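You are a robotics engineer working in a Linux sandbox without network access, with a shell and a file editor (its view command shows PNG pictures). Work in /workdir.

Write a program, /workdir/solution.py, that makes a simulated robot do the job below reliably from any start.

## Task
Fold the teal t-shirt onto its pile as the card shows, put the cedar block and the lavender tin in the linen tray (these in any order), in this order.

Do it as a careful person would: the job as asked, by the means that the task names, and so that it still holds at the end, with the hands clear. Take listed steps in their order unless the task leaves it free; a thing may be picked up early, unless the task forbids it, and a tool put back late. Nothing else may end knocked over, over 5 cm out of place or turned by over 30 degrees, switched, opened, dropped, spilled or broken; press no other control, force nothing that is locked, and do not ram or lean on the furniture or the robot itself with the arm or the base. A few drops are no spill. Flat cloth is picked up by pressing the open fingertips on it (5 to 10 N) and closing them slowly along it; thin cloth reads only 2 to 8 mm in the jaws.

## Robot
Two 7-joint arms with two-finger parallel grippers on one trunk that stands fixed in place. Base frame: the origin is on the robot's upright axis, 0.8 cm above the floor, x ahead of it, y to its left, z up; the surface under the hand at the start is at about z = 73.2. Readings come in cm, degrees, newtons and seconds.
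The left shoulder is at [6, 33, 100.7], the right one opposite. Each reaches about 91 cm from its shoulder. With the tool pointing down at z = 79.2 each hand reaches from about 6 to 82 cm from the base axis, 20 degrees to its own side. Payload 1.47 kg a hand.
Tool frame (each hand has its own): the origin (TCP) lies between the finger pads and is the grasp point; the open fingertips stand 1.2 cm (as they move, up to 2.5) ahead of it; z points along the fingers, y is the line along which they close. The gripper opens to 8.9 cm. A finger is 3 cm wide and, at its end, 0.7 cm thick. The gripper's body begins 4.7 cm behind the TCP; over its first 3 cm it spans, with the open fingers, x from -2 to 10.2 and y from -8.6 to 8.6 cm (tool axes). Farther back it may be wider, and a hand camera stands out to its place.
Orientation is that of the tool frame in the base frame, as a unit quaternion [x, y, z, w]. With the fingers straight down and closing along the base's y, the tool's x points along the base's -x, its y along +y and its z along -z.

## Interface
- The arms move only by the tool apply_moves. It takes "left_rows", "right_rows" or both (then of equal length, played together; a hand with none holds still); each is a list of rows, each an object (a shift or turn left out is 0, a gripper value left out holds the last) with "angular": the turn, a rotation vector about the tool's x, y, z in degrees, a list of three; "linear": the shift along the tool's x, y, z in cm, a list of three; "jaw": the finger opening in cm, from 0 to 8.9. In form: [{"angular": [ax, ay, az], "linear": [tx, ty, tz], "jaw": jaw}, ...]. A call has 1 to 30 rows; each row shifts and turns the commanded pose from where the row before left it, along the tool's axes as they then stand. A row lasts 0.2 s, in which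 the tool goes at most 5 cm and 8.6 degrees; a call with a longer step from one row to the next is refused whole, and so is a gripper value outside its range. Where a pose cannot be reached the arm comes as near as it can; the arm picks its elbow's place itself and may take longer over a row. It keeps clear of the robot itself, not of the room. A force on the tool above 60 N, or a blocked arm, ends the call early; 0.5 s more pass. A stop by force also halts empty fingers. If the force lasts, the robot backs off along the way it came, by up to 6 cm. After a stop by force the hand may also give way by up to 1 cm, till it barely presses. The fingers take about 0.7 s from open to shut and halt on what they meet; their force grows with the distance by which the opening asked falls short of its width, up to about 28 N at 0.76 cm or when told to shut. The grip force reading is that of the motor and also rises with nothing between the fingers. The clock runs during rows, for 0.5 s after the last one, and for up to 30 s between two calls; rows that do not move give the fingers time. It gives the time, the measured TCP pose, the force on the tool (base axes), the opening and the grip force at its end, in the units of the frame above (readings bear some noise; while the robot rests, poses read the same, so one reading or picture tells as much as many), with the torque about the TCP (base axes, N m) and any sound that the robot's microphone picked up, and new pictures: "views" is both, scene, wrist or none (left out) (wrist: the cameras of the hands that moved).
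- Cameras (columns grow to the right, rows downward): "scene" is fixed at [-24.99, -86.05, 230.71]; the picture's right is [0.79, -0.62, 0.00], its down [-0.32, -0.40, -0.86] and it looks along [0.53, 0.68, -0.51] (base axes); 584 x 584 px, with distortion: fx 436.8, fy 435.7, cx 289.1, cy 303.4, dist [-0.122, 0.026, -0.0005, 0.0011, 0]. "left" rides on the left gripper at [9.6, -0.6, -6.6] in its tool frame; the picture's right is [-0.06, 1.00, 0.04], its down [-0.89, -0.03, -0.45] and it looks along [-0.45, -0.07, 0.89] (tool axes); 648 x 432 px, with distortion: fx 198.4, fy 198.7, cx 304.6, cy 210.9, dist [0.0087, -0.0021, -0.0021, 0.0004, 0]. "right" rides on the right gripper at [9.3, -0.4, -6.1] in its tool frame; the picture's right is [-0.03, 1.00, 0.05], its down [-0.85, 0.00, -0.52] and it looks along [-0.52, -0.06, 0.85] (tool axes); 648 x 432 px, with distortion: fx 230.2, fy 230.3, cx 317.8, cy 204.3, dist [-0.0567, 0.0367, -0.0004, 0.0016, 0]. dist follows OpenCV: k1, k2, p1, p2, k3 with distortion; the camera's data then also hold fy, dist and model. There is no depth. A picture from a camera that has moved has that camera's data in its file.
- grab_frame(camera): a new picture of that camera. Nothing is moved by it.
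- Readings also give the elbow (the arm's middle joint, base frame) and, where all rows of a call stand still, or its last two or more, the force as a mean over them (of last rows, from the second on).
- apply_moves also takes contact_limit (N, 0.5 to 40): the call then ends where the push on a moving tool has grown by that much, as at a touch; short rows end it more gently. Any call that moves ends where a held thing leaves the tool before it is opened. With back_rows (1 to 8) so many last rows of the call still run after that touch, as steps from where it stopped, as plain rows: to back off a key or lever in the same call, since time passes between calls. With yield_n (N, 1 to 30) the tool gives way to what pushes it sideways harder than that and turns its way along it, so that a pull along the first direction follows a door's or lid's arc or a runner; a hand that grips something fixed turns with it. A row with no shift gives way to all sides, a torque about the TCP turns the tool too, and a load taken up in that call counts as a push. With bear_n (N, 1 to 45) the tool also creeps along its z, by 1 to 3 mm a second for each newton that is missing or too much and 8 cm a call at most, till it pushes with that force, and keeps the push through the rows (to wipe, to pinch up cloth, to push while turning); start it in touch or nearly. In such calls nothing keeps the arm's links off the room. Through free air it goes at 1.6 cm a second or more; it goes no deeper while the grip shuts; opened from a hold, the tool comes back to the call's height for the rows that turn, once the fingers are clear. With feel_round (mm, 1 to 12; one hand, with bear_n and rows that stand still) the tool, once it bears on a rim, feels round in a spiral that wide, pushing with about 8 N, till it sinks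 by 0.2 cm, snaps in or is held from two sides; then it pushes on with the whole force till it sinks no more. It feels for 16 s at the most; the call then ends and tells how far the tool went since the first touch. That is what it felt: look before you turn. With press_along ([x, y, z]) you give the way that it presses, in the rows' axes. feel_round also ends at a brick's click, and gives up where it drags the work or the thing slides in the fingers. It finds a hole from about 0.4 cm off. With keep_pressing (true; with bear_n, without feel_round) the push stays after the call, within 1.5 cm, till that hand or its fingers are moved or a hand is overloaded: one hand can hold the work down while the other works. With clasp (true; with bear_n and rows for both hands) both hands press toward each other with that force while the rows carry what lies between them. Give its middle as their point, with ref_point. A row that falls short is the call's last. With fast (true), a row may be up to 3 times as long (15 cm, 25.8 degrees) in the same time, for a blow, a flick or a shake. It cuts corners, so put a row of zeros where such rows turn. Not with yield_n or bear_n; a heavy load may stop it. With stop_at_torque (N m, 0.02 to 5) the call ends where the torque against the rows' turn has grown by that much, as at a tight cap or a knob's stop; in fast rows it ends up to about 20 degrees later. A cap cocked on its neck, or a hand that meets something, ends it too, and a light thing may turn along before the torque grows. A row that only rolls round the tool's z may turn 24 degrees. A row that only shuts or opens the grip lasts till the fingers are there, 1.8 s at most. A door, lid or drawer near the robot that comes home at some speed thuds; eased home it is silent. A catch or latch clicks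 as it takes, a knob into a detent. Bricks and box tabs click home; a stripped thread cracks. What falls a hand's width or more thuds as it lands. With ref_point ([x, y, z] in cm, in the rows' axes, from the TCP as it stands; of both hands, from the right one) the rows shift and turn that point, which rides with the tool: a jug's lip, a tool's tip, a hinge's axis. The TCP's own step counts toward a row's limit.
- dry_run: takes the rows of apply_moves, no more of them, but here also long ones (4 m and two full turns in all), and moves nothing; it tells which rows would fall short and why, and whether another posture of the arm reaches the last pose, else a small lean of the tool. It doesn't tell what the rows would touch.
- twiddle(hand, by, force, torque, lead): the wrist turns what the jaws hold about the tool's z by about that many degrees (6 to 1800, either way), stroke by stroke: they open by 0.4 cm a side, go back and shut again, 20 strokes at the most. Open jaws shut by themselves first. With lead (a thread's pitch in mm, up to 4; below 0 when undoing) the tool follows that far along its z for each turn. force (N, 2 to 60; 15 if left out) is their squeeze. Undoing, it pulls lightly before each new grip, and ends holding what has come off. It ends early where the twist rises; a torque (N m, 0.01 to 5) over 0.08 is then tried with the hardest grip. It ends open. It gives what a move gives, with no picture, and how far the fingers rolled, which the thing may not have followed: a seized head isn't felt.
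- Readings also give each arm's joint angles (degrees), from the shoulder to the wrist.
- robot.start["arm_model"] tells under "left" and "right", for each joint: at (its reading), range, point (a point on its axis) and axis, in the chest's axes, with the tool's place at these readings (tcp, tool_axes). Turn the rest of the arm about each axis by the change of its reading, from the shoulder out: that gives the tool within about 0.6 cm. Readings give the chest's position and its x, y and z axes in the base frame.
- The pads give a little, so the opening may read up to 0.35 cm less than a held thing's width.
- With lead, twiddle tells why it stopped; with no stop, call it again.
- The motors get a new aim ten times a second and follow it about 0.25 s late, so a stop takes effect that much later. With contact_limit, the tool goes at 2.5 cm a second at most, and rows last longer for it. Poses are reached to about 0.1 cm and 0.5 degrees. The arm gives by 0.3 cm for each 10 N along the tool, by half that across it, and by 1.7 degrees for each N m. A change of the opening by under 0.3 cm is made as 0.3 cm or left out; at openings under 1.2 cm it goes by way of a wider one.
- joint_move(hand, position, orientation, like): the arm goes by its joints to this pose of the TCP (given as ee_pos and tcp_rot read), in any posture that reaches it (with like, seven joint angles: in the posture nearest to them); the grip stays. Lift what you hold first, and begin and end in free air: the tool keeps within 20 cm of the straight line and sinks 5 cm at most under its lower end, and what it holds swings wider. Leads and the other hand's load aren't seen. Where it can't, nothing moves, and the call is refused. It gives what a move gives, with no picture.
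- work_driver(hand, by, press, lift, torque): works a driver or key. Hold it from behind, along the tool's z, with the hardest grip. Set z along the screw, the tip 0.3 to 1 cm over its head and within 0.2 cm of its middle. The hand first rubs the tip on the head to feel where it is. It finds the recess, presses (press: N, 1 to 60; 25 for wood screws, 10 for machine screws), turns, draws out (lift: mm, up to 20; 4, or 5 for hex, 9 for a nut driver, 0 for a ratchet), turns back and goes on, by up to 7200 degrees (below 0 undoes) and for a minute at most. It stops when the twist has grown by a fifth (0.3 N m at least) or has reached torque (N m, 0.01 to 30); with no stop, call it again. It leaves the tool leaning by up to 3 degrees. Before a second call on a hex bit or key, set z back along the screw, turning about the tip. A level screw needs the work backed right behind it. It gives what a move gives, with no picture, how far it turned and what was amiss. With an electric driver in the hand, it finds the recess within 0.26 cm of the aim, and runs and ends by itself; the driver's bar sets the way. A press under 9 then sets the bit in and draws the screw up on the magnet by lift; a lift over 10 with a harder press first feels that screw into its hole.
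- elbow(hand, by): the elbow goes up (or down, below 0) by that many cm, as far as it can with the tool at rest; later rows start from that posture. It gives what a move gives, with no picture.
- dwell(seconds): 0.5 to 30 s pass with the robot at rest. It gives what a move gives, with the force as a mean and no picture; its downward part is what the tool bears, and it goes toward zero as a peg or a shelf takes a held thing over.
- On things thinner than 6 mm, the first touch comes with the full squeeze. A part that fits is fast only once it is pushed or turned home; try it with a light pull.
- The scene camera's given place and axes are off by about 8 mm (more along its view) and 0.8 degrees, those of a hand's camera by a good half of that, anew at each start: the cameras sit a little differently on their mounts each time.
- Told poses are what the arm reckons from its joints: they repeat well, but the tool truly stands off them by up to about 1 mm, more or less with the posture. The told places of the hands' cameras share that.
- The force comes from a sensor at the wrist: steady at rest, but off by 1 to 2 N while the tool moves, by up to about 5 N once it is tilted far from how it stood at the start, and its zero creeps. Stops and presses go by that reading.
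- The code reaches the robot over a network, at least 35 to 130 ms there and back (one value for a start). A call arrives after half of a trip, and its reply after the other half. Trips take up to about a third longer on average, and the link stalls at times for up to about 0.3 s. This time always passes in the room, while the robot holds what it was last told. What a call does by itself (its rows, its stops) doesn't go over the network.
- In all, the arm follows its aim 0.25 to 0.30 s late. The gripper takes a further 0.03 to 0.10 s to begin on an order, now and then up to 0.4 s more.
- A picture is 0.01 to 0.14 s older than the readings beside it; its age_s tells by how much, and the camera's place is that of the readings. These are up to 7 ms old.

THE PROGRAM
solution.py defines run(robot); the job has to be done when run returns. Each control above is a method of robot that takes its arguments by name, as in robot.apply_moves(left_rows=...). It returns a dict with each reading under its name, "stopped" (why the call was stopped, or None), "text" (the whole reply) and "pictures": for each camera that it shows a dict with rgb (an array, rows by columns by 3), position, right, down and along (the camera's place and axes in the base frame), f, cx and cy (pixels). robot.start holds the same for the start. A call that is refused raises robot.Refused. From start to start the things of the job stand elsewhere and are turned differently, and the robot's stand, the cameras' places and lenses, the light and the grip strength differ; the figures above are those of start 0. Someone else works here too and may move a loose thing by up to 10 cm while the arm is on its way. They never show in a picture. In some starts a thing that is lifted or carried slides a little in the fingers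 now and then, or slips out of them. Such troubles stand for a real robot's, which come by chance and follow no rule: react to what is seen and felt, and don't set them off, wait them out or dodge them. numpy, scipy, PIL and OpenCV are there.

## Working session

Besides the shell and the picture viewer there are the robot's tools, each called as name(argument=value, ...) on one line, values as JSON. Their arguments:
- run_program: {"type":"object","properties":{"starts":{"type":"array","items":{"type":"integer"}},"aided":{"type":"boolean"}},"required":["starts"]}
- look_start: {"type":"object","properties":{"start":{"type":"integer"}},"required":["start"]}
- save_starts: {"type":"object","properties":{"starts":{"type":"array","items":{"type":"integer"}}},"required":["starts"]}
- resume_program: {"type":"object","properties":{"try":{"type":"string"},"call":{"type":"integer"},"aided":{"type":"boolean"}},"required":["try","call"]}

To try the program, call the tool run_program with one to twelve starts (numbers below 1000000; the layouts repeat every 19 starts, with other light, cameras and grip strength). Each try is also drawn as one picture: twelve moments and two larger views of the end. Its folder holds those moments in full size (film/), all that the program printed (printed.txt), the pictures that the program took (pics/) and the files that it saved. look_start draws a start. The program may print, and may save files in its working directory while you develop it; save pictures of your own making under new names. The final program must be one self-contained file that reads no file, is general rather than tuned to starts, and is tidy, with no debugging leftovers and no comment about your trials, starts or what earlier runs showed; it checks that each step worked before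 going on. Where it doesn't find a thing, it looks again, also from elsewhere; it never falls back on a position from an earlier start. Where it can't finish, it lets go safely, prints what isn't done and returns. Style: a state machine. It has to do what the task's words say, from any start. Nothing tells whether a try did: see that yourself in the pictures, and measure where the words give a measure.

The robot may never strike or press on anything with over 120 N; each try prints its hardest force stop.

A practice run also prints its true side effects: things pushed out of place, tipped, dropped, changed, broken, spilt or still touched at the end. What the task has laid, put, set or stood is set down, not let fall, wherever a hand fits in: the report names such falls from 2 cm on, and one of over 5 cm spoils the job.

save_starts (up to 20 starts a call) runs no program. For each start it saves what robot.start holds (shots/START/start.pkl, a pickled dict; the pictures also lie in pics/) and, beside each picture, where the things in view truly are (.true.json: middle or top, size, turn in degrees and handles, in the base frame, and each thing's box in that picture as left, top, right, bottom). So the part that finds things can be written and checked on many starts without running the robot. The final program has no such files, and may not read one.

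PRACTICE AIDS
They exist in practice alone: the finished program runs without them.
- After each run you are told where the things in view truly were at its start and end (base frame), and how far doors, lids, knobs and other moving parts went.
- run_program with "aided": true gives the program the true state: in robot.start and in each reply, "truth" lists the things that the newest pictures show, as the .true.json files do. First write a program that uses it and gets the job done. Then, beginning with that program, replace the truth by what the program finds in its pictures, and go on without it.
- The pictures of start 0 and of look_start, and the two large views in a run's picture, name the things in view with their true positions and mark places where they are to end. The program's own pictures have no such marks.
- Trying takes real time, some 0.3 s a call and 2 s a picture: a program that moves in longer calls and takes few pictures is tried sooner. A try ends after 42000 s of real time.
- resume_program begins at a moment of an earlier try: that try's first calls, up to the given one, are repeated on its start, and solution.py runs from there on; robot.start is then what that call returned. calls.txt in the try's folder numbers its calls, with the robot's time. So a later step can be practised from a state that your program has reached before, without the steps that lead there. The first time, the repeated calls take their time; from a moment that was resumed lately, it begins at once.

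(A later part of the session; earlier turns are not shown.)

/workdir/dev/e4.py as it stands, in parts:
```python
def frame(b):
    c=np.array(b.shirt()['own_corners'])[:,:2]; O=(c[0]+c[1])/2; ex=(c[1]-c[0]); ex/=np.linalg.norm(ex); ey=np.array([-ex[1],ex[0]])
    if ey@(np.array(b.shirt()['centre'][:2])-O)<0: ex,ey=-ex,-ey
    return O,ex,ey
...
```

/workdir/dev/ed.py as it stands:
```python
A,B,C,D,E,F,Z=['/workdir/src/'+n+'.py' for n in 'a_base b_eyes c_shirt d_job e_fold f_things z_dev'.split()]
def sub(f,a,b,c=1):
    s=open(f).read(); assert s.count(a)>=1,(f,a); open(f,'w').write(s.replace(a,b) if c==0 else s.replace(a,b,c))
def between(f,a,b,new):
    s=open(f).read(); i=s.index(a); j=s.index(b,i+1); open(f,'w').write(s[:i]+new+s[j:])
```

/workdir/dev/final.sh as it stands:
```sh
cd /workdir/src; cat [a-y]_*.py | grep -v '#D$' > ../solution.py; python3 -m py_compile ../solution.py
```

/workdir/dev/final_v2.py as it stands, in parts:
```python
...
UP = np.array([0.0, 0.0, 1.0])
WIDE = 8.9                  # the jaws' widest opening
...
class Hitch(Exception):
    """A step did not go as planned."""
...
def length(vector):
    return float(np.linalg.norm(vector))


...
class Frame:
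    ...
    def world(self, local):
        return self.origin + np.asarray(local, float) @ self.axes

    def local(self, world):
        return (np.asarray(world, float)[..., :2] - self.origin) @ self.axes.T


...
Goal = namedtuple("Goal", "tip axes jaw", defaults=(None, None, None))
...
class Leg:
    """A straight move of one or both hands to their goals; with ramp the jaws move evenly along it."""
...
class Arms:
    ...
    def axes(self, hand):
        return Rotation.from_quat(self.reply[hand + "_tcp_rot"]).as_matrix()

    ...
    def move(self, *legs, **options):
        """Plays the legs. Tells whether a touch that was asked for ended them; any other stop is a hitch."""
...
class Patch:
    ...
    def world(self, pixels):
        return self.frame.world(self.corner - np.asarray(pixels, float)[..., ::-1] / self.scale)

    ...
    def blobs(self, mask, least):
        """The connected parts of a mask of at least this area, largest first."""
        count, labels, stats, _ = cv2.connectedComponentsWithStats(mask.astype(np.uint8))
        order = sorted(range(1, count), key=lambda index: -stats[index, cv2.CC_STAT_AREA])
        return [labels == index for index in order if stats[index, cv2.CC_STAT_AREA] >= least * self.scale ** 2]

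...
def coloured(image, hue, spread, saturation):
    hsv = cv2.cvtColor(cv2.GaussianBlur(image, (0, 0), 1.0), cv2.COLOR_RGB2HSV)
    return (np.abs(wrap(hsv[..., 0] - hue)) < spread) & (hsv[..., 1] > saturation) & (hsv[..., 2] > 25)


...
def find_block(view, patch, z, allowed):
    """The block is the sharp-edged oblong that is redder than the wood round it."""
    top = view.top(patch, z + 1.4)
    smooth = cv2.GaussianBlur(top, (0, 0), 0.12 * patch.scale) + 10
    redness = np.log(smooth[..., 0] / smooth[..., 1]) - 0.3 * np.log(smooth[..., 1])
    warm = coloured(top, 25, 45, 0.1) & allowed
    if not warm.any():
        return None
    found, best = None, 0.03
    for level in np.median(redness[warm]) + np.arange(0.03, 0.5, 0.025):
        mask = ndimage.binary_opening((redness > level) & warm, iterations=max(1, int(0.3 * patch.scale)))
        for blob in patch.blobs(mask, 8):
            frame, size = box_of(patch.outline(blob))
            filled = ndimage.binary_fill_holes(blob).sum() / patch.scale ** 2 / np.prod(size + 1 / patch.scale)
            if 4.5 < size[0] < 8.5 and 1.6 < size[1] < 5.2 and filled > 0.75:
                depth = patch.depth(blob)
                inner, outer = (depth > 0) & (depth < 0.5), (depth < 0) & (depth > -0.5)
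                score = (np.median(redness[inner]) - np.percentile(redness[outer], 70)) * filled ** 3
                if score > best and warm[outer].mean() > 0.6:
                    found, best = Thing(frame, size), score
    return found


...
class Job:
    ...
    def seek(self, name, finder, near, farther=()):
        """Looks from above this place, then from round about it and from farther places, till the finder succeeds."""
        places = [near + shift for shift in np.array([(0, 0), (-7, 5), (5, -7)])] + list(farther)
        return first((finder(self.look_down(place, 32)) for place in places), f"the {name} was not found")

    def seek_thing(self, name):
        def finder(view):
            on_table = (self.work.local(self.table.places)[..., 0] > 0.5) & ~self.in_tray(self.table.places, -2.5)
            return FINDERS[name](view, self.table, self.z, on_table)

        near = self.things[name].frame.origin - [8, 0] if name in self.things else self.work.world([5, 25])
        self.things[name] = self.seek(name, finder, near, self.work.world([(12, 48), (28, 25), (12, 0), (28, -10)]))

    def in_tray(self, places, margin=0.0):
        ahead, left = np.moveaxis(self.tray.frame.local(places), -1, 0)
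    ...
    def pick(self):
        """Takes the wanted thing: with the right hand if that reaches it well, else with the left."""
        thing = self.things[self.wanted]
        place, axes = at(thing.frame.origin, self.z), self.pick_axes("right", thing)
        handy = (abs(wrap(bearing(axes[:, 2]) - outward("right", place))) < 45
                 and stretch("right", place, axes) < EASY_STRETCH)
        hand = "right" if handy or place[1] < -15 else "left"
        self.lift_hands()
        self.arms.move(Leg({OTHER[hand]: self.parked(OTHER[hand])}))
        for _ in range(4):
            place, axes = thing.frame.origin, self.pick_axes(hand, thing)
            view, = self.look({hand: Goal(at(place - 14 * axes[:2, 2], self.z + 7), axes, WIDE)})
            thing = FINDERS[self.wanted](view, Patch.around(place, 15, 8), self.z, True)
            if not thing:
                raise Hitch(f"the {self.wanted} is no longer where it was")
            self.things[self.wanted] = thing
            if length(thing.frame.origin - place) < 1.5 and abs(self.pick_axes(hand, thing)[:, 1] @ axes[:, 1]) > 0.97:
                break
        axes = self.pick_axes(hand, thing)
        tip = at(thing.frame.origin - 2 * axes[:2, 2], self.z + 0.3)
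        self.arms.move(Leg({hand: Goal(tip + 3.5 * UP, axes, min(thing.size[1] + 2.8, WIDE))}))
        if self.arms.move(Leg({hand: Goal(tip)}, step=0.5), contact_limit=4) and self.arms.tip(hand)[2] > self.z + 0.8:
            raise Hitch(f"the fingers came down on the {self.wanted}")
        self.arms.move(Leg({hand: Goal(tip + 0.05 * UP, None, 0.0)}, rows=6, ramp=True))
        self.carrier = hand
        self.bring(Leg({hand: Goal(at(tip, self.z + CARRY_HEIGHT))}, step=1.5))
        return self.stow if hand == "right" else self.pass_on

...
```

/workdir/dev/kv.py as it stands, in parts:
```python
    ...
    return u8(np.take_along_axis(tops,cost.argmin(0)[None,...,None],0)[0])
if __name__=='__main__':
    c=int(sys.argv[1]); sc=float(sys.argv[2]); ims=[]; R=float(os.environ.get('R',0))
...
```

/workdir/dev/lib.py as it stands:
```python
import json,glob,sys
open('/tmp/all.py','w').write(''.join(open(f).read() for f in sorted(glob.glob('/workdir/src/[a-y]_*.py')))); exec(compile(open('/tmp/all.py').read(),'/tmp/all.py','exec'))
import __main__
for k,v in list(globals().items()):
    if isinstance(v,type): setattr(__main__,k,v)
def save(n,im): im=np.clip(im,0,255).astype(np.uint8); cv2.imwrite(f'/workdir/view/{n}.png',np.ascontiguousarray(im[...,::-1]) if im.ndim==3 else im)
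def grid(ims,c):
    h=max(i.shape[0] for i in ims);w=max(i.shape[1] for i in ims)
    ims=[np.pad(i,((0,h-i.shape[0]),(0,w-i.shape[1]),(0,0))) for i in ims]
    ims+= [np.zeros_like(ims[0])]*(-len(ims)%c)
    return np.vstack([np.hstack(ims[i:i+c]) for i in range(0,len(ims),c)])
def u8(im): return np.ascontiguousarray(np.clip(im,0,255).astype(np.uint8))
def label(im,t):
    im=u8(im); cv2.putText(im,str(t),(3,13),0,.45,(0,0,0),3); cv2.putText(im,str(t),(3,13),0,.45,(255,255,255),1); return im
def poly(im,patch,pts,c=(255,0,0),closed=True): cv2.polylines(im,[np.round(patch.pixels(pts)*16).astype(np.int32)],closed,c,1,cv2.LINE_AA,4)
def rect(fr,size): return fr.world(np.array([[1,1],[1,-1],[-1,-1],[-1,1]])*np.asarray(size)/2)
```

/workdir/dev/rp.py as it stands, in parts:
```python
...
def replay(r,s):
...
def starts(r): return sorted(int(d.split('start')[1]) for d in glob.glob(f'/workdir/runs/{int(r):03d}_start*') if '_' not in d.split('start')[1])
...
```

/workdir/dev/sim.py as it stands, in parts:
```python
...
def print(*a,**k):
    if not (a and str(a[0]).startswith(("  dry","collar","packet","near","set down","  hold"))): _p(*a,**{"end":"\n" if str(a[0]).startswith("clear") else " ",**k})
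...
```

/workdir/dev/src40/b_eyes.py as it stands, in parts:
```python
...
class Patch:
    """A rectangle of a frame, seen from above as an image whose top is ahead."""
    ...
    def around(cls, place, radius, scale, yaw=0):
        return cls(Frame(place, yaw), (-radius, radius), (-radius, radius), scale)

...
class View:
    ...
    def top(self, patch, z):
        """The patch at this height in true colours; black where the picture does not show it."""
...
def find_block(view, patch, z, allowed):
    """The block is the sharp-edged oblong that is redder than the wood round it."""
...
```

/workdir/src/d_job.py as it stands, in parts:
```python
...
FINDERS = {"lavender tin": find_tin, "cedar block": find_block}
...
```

```bash
cd /workdir/dev; timeout 570 python3 rp.py 41 | cut -c1-420
```

```text
430: <29:[19.8 22.1]0.64> u u m0.38 m0.23 m0.22 Ur[-1.2 -2. ] m0.08 Dr[-0.2 1.2] <115:[14.6 33.8]0.91> <123:[34.8 15. ]0.86> <135:[18.8 14.8]0.89> 
     STACK150 [18.2 15.1] [-9. -7.][9.2 8.1] f0.88 yaw2 out0.6 dk0.16 oc1.2 aside[0.5 2. ]
 <161:[13.3 27. ]0.74> u u m0.17 m0.22 m0.14 Ur[-0.1 -1.3] m0.16 Dr[-1. -0.4] <236:[14.7 33.6]0.89> <244:[33.9 14.6]0.89> <256:[18.1 14.8]0.93> 
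     STACK270 [17.9 14.9] [-8.3 -8.6][9.8 6.5] f0.91 yaw-3 out0.4 dk0.15 oc0.2 aside[-0.8 -1. ] 
     STACK292 [17.8 14.6] [-8.7 -8. ][9.1 6.9] f0.93 yaw-2 out0.5 dk0.16 oc0.8 aside[-0.5 0. ]
431: <28:[15.8 17.5]0.80> u u m0.14 m0.27 m0.22 Ur[-1.2 -1.3] m0.12 Dr[0. 0.5] <114:[14.9 32.8]0.88> <122:[33.6 14.8]0.87> <135:[17.3 14.8]0.89> 
     STACK148 [17.1 14.9] [-8.4 -8. ][9.3 8. ] f0.89 yaw8 out0.4 dk0.06 oc0.1 aside[0.1 1.3]
 <160:[14.3 22.5]0.68> u u m0.26 u m0.20 m0.21 m0.21 Dr[-0.9 0.3] <240:[15.1 33. ]0.83> u u m0.22 u m0.22 m0.20 Dl[-1.2 0.8] m0.13 Ul[1.7 0.9] m0.25 Ul[-0.1 -0.4] m0.10 Ul[0.4 -1. ] u m0.14 m0.12 Ul[1.4 0.5] m0.17 Dl[-1. -1.] <384:[14.8 32.5]0.88> <392:[33.3 14.4]0.90> <404:[17.4 14.9]0.87> 
     STACK416 [17.3 14.6] [-8.2 -6.5][9.6 8.2] f0.89 yaw5 out0.4 dk0.12 oc0.9 aside[0.6 2.1] 
     STACK438 [17.1 14.9] [-8.4 -6.5][9. 8.5] f0.89 yaw4 out0.5 dk0.13 oc0.7 aside[0.7 1.9]
432: <29:[19.5 20. ]0.65> u u m0.15 m0.60 m0.08 Dr[0.7 -0.1] <102:[15.9 33. ]0.85> <110:[33.4 16.2]0.83> <123:[17.6 16.1]0.88> 
     STACK137 [17.6 16.2] [-8.9 -9.2][8.9 7.1] f0.89 yaw-2 out0.4 dk0.11 oc-0.0 aside[-1.1 -1.4]
 <148:[17.6 17.7]0.67> u u m0.29 u m0.22 m0.29 m0.10 Dl[-5.8 -0.4] m0.17 Ul[0.6 0.5] m0.13 Ul[2.3 -0.3] m0.16 Ul[-0.1 1.6] u m0.25 m0.32 m0.17 m0.13 Ur[-0. 0.2] m0.13 Ur[0. -1.1] m0.17 Ur[0.5 -1.7] u m0.12 m0.09 Ul[1.6 0.8] m0.15 Dl[1.6 -1.5] m0.10 Ul[0.5 0.3] m0.20 Dl[0.7 0. ] <407:[15.3 32.5]0.88> <415:[33.1 15.2]0.88> <427:[16.8 15.8]0.88> 
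     STACK441 [17.7 15.8] [-10. -8.4][8.4 7.4] f0.89 yaw-5 out0.5 dk0.10 oc-0.0 aside[-0.4 -1.1] 
     STACK462 [18.3 15.6] [-10.8 -8. ][8.3 7.8] f0.89 yaw-5 out0.6 dk0.12 oc-0.4 aside[-0.1 -1.2]
 <472:[23.9 15.4]0.73> u u m0.21 u u u u m0.13 u m0.16 m0.16 m0.15 Dr[-1.6 -1. ] m0.15 Ur[-0. 0.2] m0.13 Dr[0.4 1.9] <614:[15.3 34.1]0.86> <621:[34.1 15.3]0.88> <633:[17.4 15.3]0.91> 
     STACK646 [17.9 15.6] [-9.5 -7.5][8.2 8.1] f0.89 yaw2 out0.7 dk0.13 oc0.2 aside[0.2 0.6] 
     STACK668 [18. 15.5] [-9.9 -7.5][8. 8.1] f0.89 yaw3 out0.7 dk0.13 oc0.2 aside[0.2 0.8]
433: <29:[19.9 21.6]0.64> u u m0.11 m0.21 Ur[-1.1 1.1] m0.09 Dr[-0.4 -1.6] m0.16 Ur[1.9 0.4] m0.07 Dr[-0.8 -0.1] <129:[13.9 34. ]0.94> <137:[34.4 14.2]0.93> <149:[18.2 15. ]0.91> 
     STACK164 [18.1 14.7] [-8.6 -8.1][9.6 6.5] f0.90 yaw2 out0.5 dk0.09 oc-0.9 aside[-1. -1.5] 
     STACK187 [17.9 14.5] [-8.6 -7.9][9.4 6.5] f0.91 yaw2 out0.6 dk0.08 oc-0.9 aside[-0.8 -1.4]
434: <35:[19.8 21.5]0.65> u u m0.16 m0.28 Ur[-1.4 0.7] m0.16 Dr[0.2 1. ] <104:[14.6 33.4]0.91> <112:[34.2 14.9]0.89> <125:[17.9 15. ]0.93> 
     STACK143 [18. 15.3] [-8.8 -7.9][10. 8.1] f0.89 yaw7 out0.8 dk0.14 oc0.7 aside[-0.2 1.5] 
     STACK166 [18.1 15.3] [-9.2 -7.9][9.6 8.2] f0.89 yaw8 out0.7 dk0.15 oc0.9 aside[-0.1 1.8]
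435: <29:[16.3 17.9]0.75> u u u m0.18 m0.66 m0.13 Ur[2.8 -1.7] m0.08 Dr[-1.3 -1.3] <125:[15.2 34.3]0.88> <133:[34.5 15.1]0.88> <145:[17.8 15.6]0.92> 
     STACK160 [18.4 15.9] [-9.1 -7.9][9.5 8. ] f0.87 yaw2 out0.7 dk0.00 oc-3.5 aside[-0.1 -3.4]
 <170:[15.1 29.1]0.74> u u m0.15 m0.29 m0.10 m0.19 Dr[-1.2 -1.4] m0.15 Ur[0.2 -0.5] m0.16 Dr[0.7 1. ] <266:[15.7 35. ]0.87> m0.53 <286:[18.5 15.9]0.89> 
     STACK298 [17.8 16.6] [-9. -8.3][8.8 8.3] f0.90 yaw0 out0.6 dk0.12 oc0.1 aside[-0. 0.1] 
     STACK320 [17.8 16.3] [-9.4 -7.9][8.4 8.3] f0.92 yaw1 out0.6 dk0.13 oc-0.0 aside[0.2 0.3]
436: <30:[20.8 16.9]0.74> u u u u m0.29 Ur[-5.5 -2.7] m0.57 u m0.20 m0.24 m0.12 Ur[1.1 -1.6] m0.07 Dr[0.7 1.6] <166:[14.4 33.7]0.94> <174:[34.2 14.7]0.92> <186:[17.8 15.4]0.93> 
     STACK200 [17.7 15.5] [-9. -7.8][9.1 8. ] f0.90 yaw4 out0.5 dk0.11 oc0.8 aside[-0. 1.3] 
     STACK222 [17.6 15.3] [-9.3 -7.6][8.4 7.9] f0.90 yaw4 out0.5 dk0.13 oc0.7 aside[-0. 1.1]
437: <30:[16.8 17.7]0.75> u u m0.32 m0.29 m0.12 Dl[1.3 -3. ] m0.25 Ul[-0.9 0.9] m0.17 Dl[1.5 -1. ] m0.14 Ul[-0.5 0.7] u m0.13 m0.15 Ur[1.4 1.6] m0.11 Dr[-0.2 0. ] <188:[15. 33.2]0.87> <196:[33.6 15.2]0.86> <207:[17.4 14.9]0.92> 
     STACK221 [17. 14.8] [-8.5 -7.2][8.5 7.6] f0.90 yaw0 out0.6 dk0.10 oc-0.7 aside[0.1 -0.5] 
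     STACK243 [17.2 15.1] [-8.9 -7.4][8.4 7.7] f0.90 yaw-0 out0.8 dk0.16 oc-0.1 aside[0.2 -0. ]
438: <29:[19.5 20.9]0.65> u u m0.20 m0.30 Ul[1.7 0. ] m0.13 Dl[1. 0.3] <101:[14.6 33.8]0.94> <111:[34.4 15. ]0.90> <123:[17.3 15.4]0.94> 
     STACK139 [18.3 15.5] [-8.9 -8.2][9.5 7.3] f0.89 yaw-0 out0.9 dk0.15 oc-1.9 aside[-0.4 -2.4]
 <149:[14.4 27.1]0.68> u u m0.14 u m0.28 m0.38 <221:[25.4 25.4]0.71> u <243:[16.5 16.5]0.73> u u m0.19 m0.42 <294:[25.5 29. ]0.62> u u m0.32 m0.13 Dr[-3.6 -0.2] m0.15 Ur[2.5 -1.5] m0.15 Dr[-1.7 -0.5] m0.17 Ur[2.4 0.1] u m0.15 m0.56 m0.16 Dr[-1.3 0. ] m0.19 Ur[0.1 -1.1] m0.12 Dr[-1.1 -0. ] <443:[15.3 33.9]0.86> <450:[33.4 15.3]0.90> <462:[17.2 15.1]0.92> 
     STACK476 [17.9 15.1] [-8.7 -8.6][9. 6.8] f0.89 yaw-4 out1.0 dk0.16 oc-1.1 aside[-0.8 -2.4]
 <485:[14.2 20.2]0.76> u u m0.32 u u u m0.19 u m0.13 m0.33 Dl[1.2 0.7] m0.16 Dl[-0.5 -1.8] m0.25 Ul[-1.4 -1.4] m0.49 u m0.16 m0.08 Dr[1.2 0.8] m0.50 m0.50 <667:[18.1 15.6]0.93> 
     STACK680 [17.5 16. ] [-8.3 -8.7][9.3 7.4] f0.91 yaw-2 out0.3 dk0.14 oc-0.0 aside[-0.6 -0.9] 
     STACK702 [17.7 16.3] [-8.5 -8.6][9.2 7.8] f0.90 yaw-3 out0.3 dk0.15 oc-0.4 aside[-0.3 -1.1]
439: <28:[20.5 16. ]0.69> u u m0.14 m0.16 Ur[1.4 1.8] m0.09 Dr[0.7 0.9] m0.52 m0.53 <121:[18.5 15.5]0.91> 
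     STACK136 [18.5 15.9] [-8.3 -7.8][10.2 8.1] f0.87 yaw-0 out0.7 dk0.14 oc0.6 aside[0.1 0.6] 
     STACK159 [18.1 15.9] [-8.3 -7.8][9.9 7.9] f0.88 yaw-2 out0.8 dk0.17 oc0.6 aside[-0. 0.4]
440: <30:[19.6 20.7]0.65> u u m0.22 m0.20 m0.12 Ur[-0.5 1.5] m0.15 Dr[1.9 0.5] m0.13 Ur[0.1 -0.7] m0.13 Dr[-0. 0.7] <142:[14.2 34.5]0.90> <152:[33.9 14.5]0.91> <164:[17.7 14.7]0.91> 
     STACK178 [18. 15.] [-8.6 -8.2][9.7 6.9] f0.89 yaw-2 out0.7 dk0.12 oc-0.6 aside[-0.6 -1.5] 
     STACK200 [17.8 15.2] [-8.6 -8.3][9.3 6.9] f0.89 yaw-2 out0.6 dk0.15 oc-0.9 aside[-0.6 -1.7]
441: <29:[20.4 16. ]0.71> u u m0.28 m0.33 <93:[22.4 31.2]0.62> u u m0.12 m0.24 m0.64 m0.21 Ur[1.3 -0.2] m0.10 Dr[-0.1 0.9] <183:[15.2 33.5]0.90> <192:[33.8 15.3]0.90> <204:[17.6 15.5]0.92> 
     STACK217 [17.9 15. ] [-8.4 -8.7][10. 6.8] f0.90 yaw-5 out0.8 dk0.13 oc-1.0 aside[-0.9 -2.5]
 <227:[15.1 24.6]0.69> u u m0.15 u m0.24 <285:[22.8 30.7]0.67> u u m0.27 u m0.23 m0.13 Dr[-0.3 -0.4] <351:[15. 32.6]0.86> <360:[33.5 15.1]0.86> <371:[17.5 15.1]0.91> 
     STACK385 [17.3 15.1] [-8.7 -7.9][8.9 7.2] f0.91 yaw-3 out0.5 dk0.11 oc-0.7 aside[-0.2 -1.3] 
     STACK407 [17.5 15.3] [-9. -8.][8.6 7.3] f0.89 yaw-2 out0.4 dk0.12 oc-0.3 aside[-0.2 -0.7]/workdir/dev/rp.py:22: RuntimeWarning: invalid value encountered in arccos
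  n,h,p=P[i]; c,a=nominal(h,p); H=c[2]-z; tilt=np.degrees(np.arccos(-a[2,2]))
/workdir/dev/rp.py:22: RuntimeWarning: invalid value encountered in arccos
  n,h,p=P[i]; c,a=nominal(h,p); H=c[2]-z; tilt=np.degrees(np.arccos(-a[2,2]))
/workdir/dev/rp.py:22: RuntimeWarning: invalid value encountered in arccos
  n,h,p=P[i]; c,a=nominal(h,p); H=c[2]-z; tilt=np.degrees(np.arccos(-a[2,2]))
```

View /workdir/view/a.png

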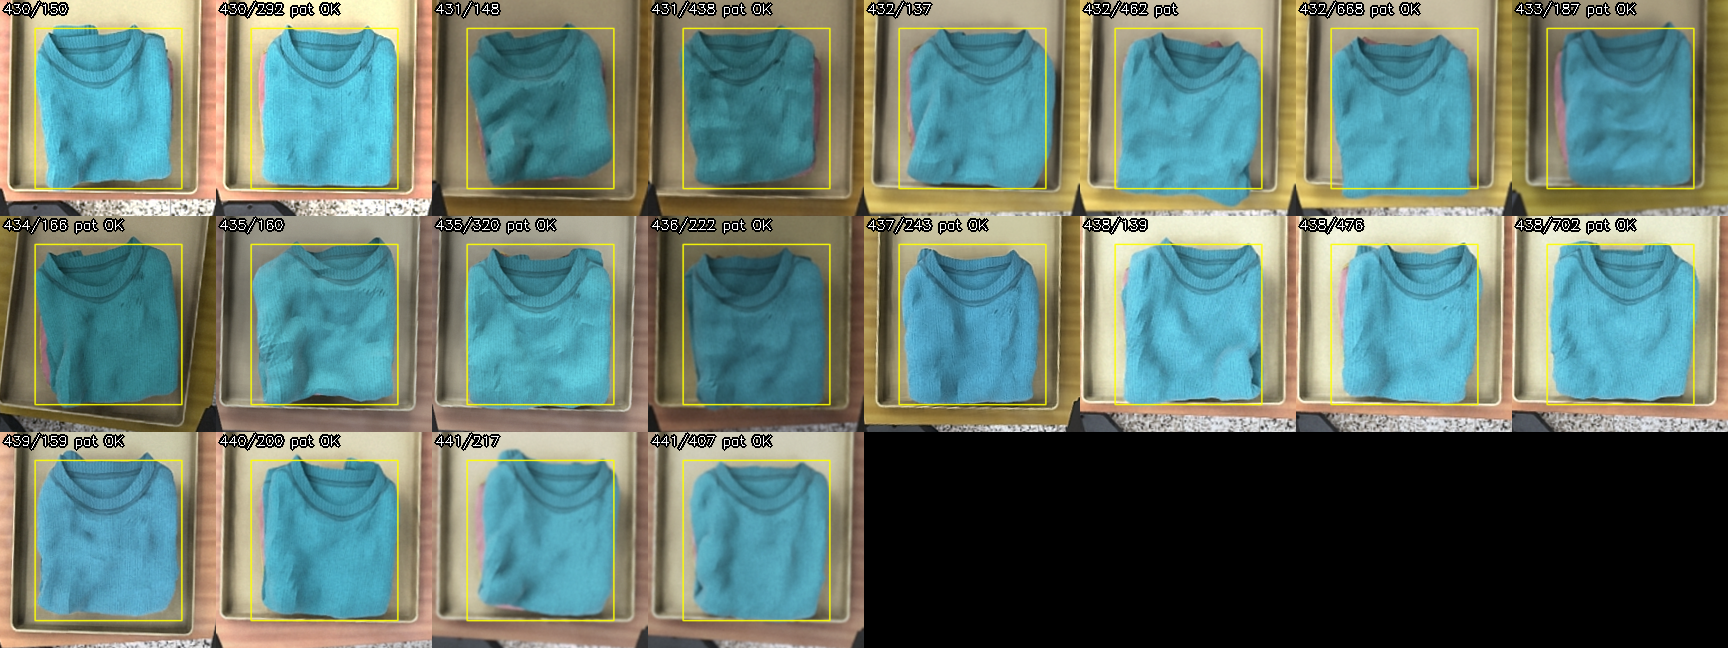

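```bash
cd /workdir/dev; cat > b1.py <<'EOF'
from rp import *
z,work,ev=replay(41,439); print(z,[(k,n) for k,n,_ in ev[-8:]])
ims=[]
for k,n,v in ev[-6:]:
    ims.append(label(cv2.resize(v[0].rgb,(486,324)),f'{k}{n}'))
for k,n,v in ev[-6:-3]:
    pa=Patch.around((63.7,38.1),15,8); im=u8(v[0].top(pa,z+1.4)); t=find_block(v[0],pa,z,True); print(k,n,t and (t.frame.origin,t.frame.yaw,t.size))
    ims.append(np.pad(cv2.resize(im,(324,324)),((0,0),(0,162),(0,0))))
save('a',grid(ims,3))
EOF
python3 b1.py
```

```text
73.8456786628 [('down', 369), ('down', 372), ('other', 376), ('other', 378), ('down', 384), ('down', 386), ('other', 390), ('other', 392)]
other 376 (array([74.7, 51.8]), 180.0, array([8. , 2.6]))
other 378 (array([49.8, 49.3]), 90.0, array([5.5, 2. ]))
down 384 None
```

View /workdir/view/a.png

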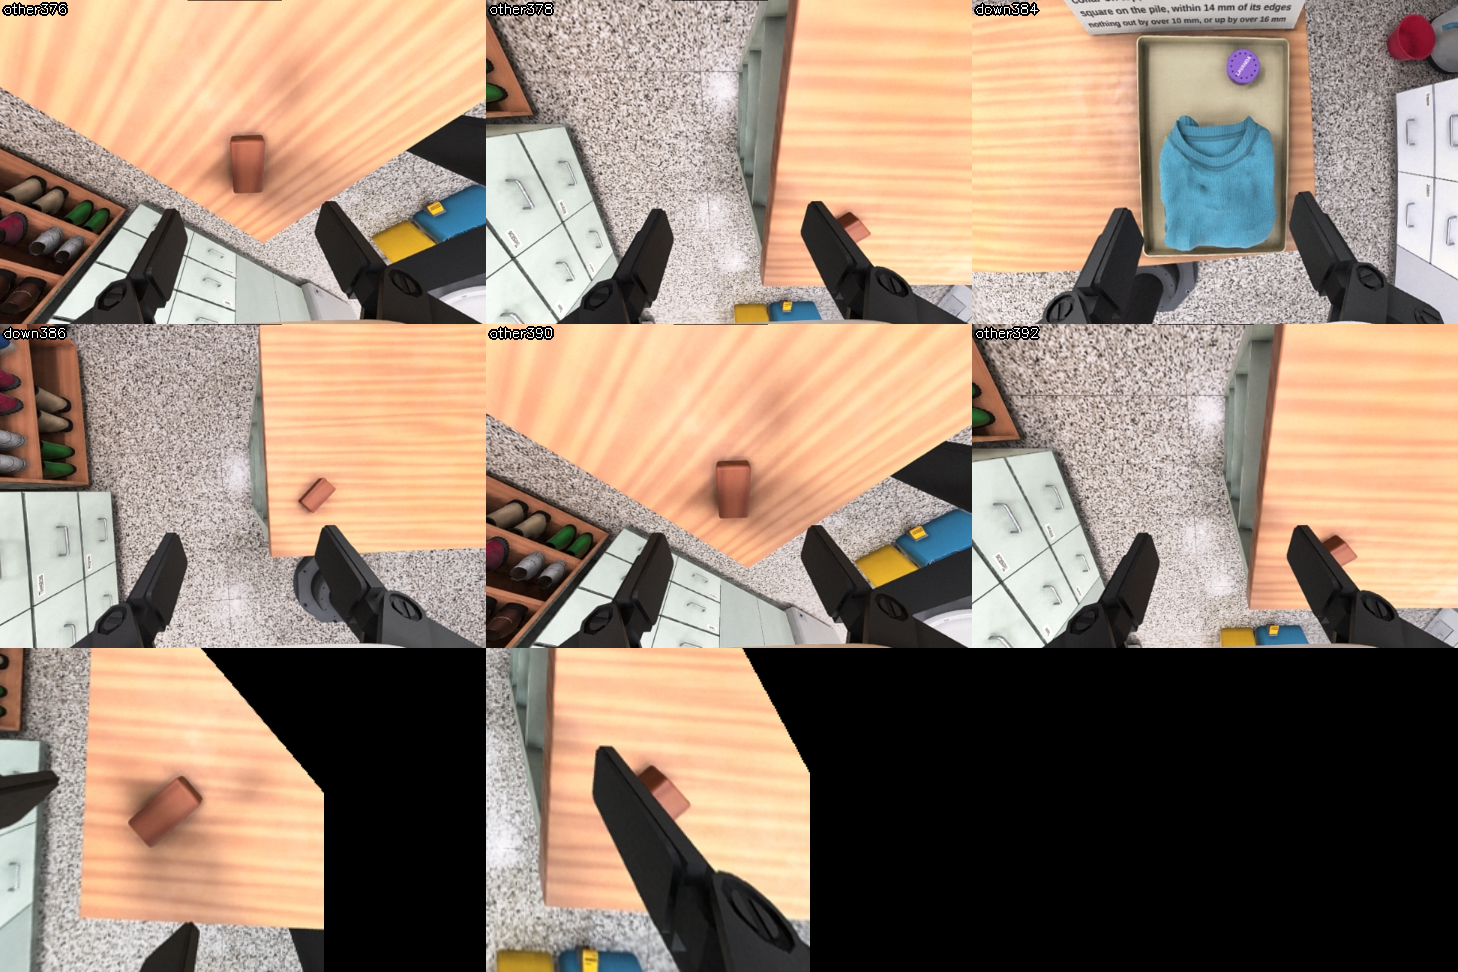

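```bash
cd /workdir/dev; ls ../runs/041_start439 | head; ls ../runs/041_start439/pics | head -5; cat > b2.py <<'EOF'
"""collects down/near views with truth"""
from rp import *
S=[]
for f in sorted(glob.glob('/workdir/runs/0[23]*_start*/k*_down.pkl')+glob.glob('/workdir/runs/0[23]*_start*/k*_near.pkl')):
    try: views,work,z,T=pickle.load(open(f,'rb'))
    except Exception as e: continue
    if not T or not hasattr(views[0],'white'): continue
    T={t['name']:t['centre'] for t in T if t['name'] in FINDERS}
    v=views[0]
    if v.position[1]<-12 and 'down' in f: continue
    S.append((f.split('runs/')[1][:-4],'near' if 'near' in f else 'down',v,work,z,T))
TR={430:((52.5,53.5),(55.5,36.9)),431:((60.3,39.8),(55.9,26.3)),432:((59.2,30.2),(58.5,18.4)),433:((57.6,45.5),(60.8,36.4)),434:((52.1,40.6),(59.7,28.5)),435:((56.1,39.1),(54.3,27.7)),436:((56.9,33.8),(56.8,25.3)),437:((55.1,48),(60.8,33)),438:((59.1,25.7),(59.2,11)),439:((63.7,38.1),(60.9,23.9)),440:((56,49.6),(56.4,39)),441:((54.3,44),(55.1,34.1))}
for r in 32,41:
  for s in starts(r):
    z,work,ev=replay(r,s)
    for k,n,v in ev[:len(ev)-50*(s==439)]:
        if k=='down' and v[0].position[1]>-12 or k=='other' and v[0].position[2]<z+22 and any(q=='final' and m<n for q,m,_ in ev) and not any(q=='final' and m>n for q,m,_ in ev):
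            S.append((f'{r}_{s}/{n}','near' if k=='other' else 'down',v[0],work,z,None))
pickle.dump(S,open('things.pkl','wb')); print(len(S),sum(s[1]=='near' for s in S),sum(s[5] is None for s in S))
EOF
python3 b2.py 2>&1 | tail -3
```

```text
calls.txt
film
film.png
pics
printed.txt
rp.pkl
solution.py
000_left.json
000_left.png
000_right.json
000_right.png
000_scene.json
587 195 200
```

```bash
cd /workdir/dev; cat > e35.py <<'EOF'
from ed import *
sub(B,'''    """The block is the sharp-edged oblong that is redder than the wood round it."""''','''    """The block is the sharp-edged oblong on the largest stretch of wood that is redder than the wood round it."""''')
sub(B,"""    warm = coloured(top, 25, 45, 0.1) & allowed
    if not warm.any():
        return None
    found, best = None, 0.03
    for level in np.median(redness[warm]) + np.arange(0.03, 0.5, 0.025):
        mask = ndimage.binary_opening((redness > level) & warm, iterations=max(1, int(0.3 * patch.scale)))
""","""    warm = coloured(top, 25, 45, 0.1) & allowed
    if not warm.any():
        return None
    warm &= ndimage.binary_fill_holes(patch.blobs(warm, 0)[0])
    found, best = None, 0.03
    for level in np.median(redness[warm]) + np.arange(0.03, 0.5, 0.025):
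        mask = ndimage.binary_opening((redness > level) & warm, iterations=max(1, int(0.3 * patch.scale)))
""")
sub(B,"""                if score > best and warm[outer].mean() > 0.6:
""","""                surrounded = warm[outer].sum() / patch.scale ** 2 / size.sum()
                if score > best and surrounded > 0.6:
""")
sub(D,"""        self.things[name] = self.seek(name, finder, near, self.work.world([(12, 48), (28, 25), (12, 0), (28, -10)]))
""","""        self.things[name] = self.seek(name, finder, near, self.work.world([(12, 48), (28, 25), (12, 0), (28, -10)]))
        return self.things[name]
""")
sub(F,"""            thing = FINDERS[self.wanted](view, Patch.around(place, 15, 8), self.z, True)
            if not thing:
                raise Hitch(f"the {self.wanted} is no longer where it was")
""","""            thing = FINDERS[self.wanted](view, Patch.around(place, 9, 8), self.z, True) or self.seek_thing(self.wanted)
""")
sub(F,"""        self.arms.move(Leg({hand: Goal(tip + 3.5 * UP, axes, min(thing.size[1] + 2.8, WIDE))}))
""","""        self.arms.move(Leg({hand: Goal(tip + 7 * UP, axes, min(thing.size[1] + 2.8, WIDE))}),
                       Leg({hand: Goal(tip + 3.5 * UP)}))
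""")
EOF
python3 e35.py; sh final.sh; cat > b3.py <<'EOF'
from kv import *
import runpy
O=runpy.run_path('final_v2.py')
S=pickle.load(open('things.pkl','rb'))
def one(i):
    n,kind,v,work,z,T=S[i]; o=[]
    for name,fn in FINDERS.items():
        if kind=='down':
            pa=Patch(work,(-5,48),(-70,70),5); al=(work.local(pa.places)[...,0]>.5)&(work.local(pa.places)[...,1]>-20); pb=pa
        else:
            c=v.position+v.axes[:,2]*(z-v.position[2])/v.axes[2,2]; pa=Patch.around(c,15,8); al=True
        a=O[fn.__name__](v,pa,z,al)
        if kind=='near':
            if T and name in T and length(np.array(T[name][:2])-c[:2])<12: c=np.array(T[name])
            elif a: c=a.frame.origin
            pb=Patch.around(c[:2]+[.4,-.3],9,8)
        b=fn(v,pb,z,al); t=np.array(T[name][:2]) if T and name in T else None
        same=(a is None)==(b is None) and (a is None or length(a.frame.origin-b.frame.origin)<.4 and np.abs(a.size-b.size).max()<.7)
        bad=b and t is not None and length(b.frame.origin-t)>1
        miss=not b and kind=='down' and t is not None and length(t-v.position[:2])<22
        if not same or bad or miss:
            c=t if t is not None else (a or b).frame.origin; pv=Patch.around(c,12,8); im=u8(v.top(pv,z+1.4))
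            for q,col in (a,(255,0,0)),(b,(0,0,255)):
                if q: poly(im,pv,rect(q.frame,q.size),col)
            o.append((f"{n} {name} old {a and (a.frame.origin,a.size)} new {b and (b.frame.origin,b.size)} true {t}",label(im,n[:24].replace('start',''))))
    return o
if __name__=='__main__':
    from multiprocessing import Pool
    R=sum(Pool(2).map(one,range(len(S))),[])
    for t,_ in R: print(t.replace('array',''))
    if R: save('a',grid([i for _,i in R[:40]],8))
EOF
time timeout 570 python3 b3.py
```

```text
022_start14/k027_near cedar block old (([58.8, 29.1]), ([5.9, 3.6])) new (([59.2, 30. ]), ([7.6, 3.5])) true [59.2 30.2]
026_start39/k037_near cedar block old (([58.6, 23.6]), ([4.9, 4.4])) new (([58.9, 25.5]), ([6.8, 3.2])) true [59.1 25.7]
026_start40/k004_down cedar block old None new None true [63.7 38.1]
026_start40/k005_down cedar block old None new None true [63.7 38.1]
026_start40/k006_down cedar block old None new None true [63.7 38.1]
026_start40/k007_down cedar block old (([63.1, 37.2]), ([7., 5.])) new (([63.1, 37.2]), ([7., 5.])) true [63.7 38.1]
026_start45/k005_down cedar block old (([59. , 36.3]), ([6.8, 4.8])) new (([59.5, 36.2]), ([6.5, 3.9])) true [59.8 36.1]
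026_start47/k024_near cedar block old (([61.3, 37.2]), ([4.7, 3.6])) new (([60.8, 38.6]), ([7.7, 3.6])) true [60.5 39.5]
026_start48/k039_near cedar block old (([ 61.9, -13.8]), ([7.1, 1.9])) new None true [63.5 38.3]
031_start313/k022_near cedar block old (([61.2, 37.4]), ([4.5, 3.9])) new (([60.6, 39.2]), ([7.7, 3.5])) true [60.5 39.5]
031_start316/k066_down lavender tin old (([70.5, 77.2]), ([4.3, 4.3])) new (([70.5, 77.2]), ([4.3, 4.3])) true [ 79.1 -29.8]
031_start317/k027_near cedar block old (([59.7, 37. ]), ([4.6, 4.1])) new (([60. , 39.4]), ([6.6, 3.4])) true [60.3 39.8]
031_start318/k024_near cedar block old (([58.4, 28.6]), ([4.9, 3.6])) new (([59. , 29.8]), ([7.7, 3.7])) true [59.2 30.2]
031_start320/k026_near cedar block old (([ 55.8, -18.1]), ([5.8, 2.2])) new None true [52.1 40.6]
031_start321/k024_near cedar block old (([56.4, 37.8]), ([4.9, 3.7])) new (([56.2, 38.6]), ([6.8, 3.7])) true [56.1 39.1]
033_start387/k005_down cedar block old (([59. , 35.4]), ([7. , 4.7])) new (([59. , 35.4]), ([7. , 4.8])) true [59.8 36.1]
034_start380/k039_near cedar block old None new (([53.2, 23.7]), ([5.1, 1.6])) true [55.1 48. ]
034_start381/k063_near cedar block old (([58.8, 23.1]), ([5. , 4.4])) new (([59.1, 25.2]), ([6.7, 3.1])) true [59.1 25.7]
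034_start390/k060_near lavender tin old (([66.8, 48.4]), ([4.5, 4.5])) new None true [ 73.  -41.2]
034_start405/k058_near cedar block old (([55. , 53.2]), ([6.1, 4.8])) new (([55. , 53.2]), ([6. , 4.8])) true [54.4 54. ]
034_start405/k059_near cedar block old (([60.8, -9.2]), ([7.8, 2.3])) new None true [54.4 54. ]
32_380/511 cedar block old None new (([53.4, 23.8]), ([5.2, 1.6])) true None
32_381/320 cedar block old (([58.7, 22.8]), ([5. , 3.8])) new (([59. , 25.3]), ([7. , 3.2])) true None
32_389/296 cedar block old (([61.1, 37.7]), ([5. , 3.8])) new (([60.7, 39.1]), ([8. , 3.8])) true None
32_390/420 cedar block old (([63.5, 37.8]), ([6.8, 4.4])) new (([63.6, 38.2]), ([7.5, 4.2])) true None
32_391/197 cedar block old (([61.3, 28.2]), ([5.4, 4. ])) new (([61.1, 29. ]), ([6.8, 3.9])) true None
32_391/225 cedar block old (([60.8, 29.2]), ([6.1, 4.2])) new None true None
41_430/333 cedar block old (([61.4,  1.5]), ([6.7, 2.5])) new None true None
41_431/445 cedar block old (([59.7, 36.6]), ([4.6, 3.2])) new (([60.1, 39.3]), ([6.5, 3.2])) true None
41_432/675 cedar block old (([58.4, 28.3]), ([4.5, 3.8])) new (([59.1, 29.8]), ([7.6, 3.6])) true None
41_435/328 cedar block old (([56. , 38.6]), ([5.9, 4. ])) new None true None
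41_438/709 cedar block old (([58.6, 23.1]), ([4.9, 4. ])) new (([58.9, 25.3]), ([7. , 3.4])) true None
real	1m57.104s
user	3m43.595s
sys	0m5.654s
```

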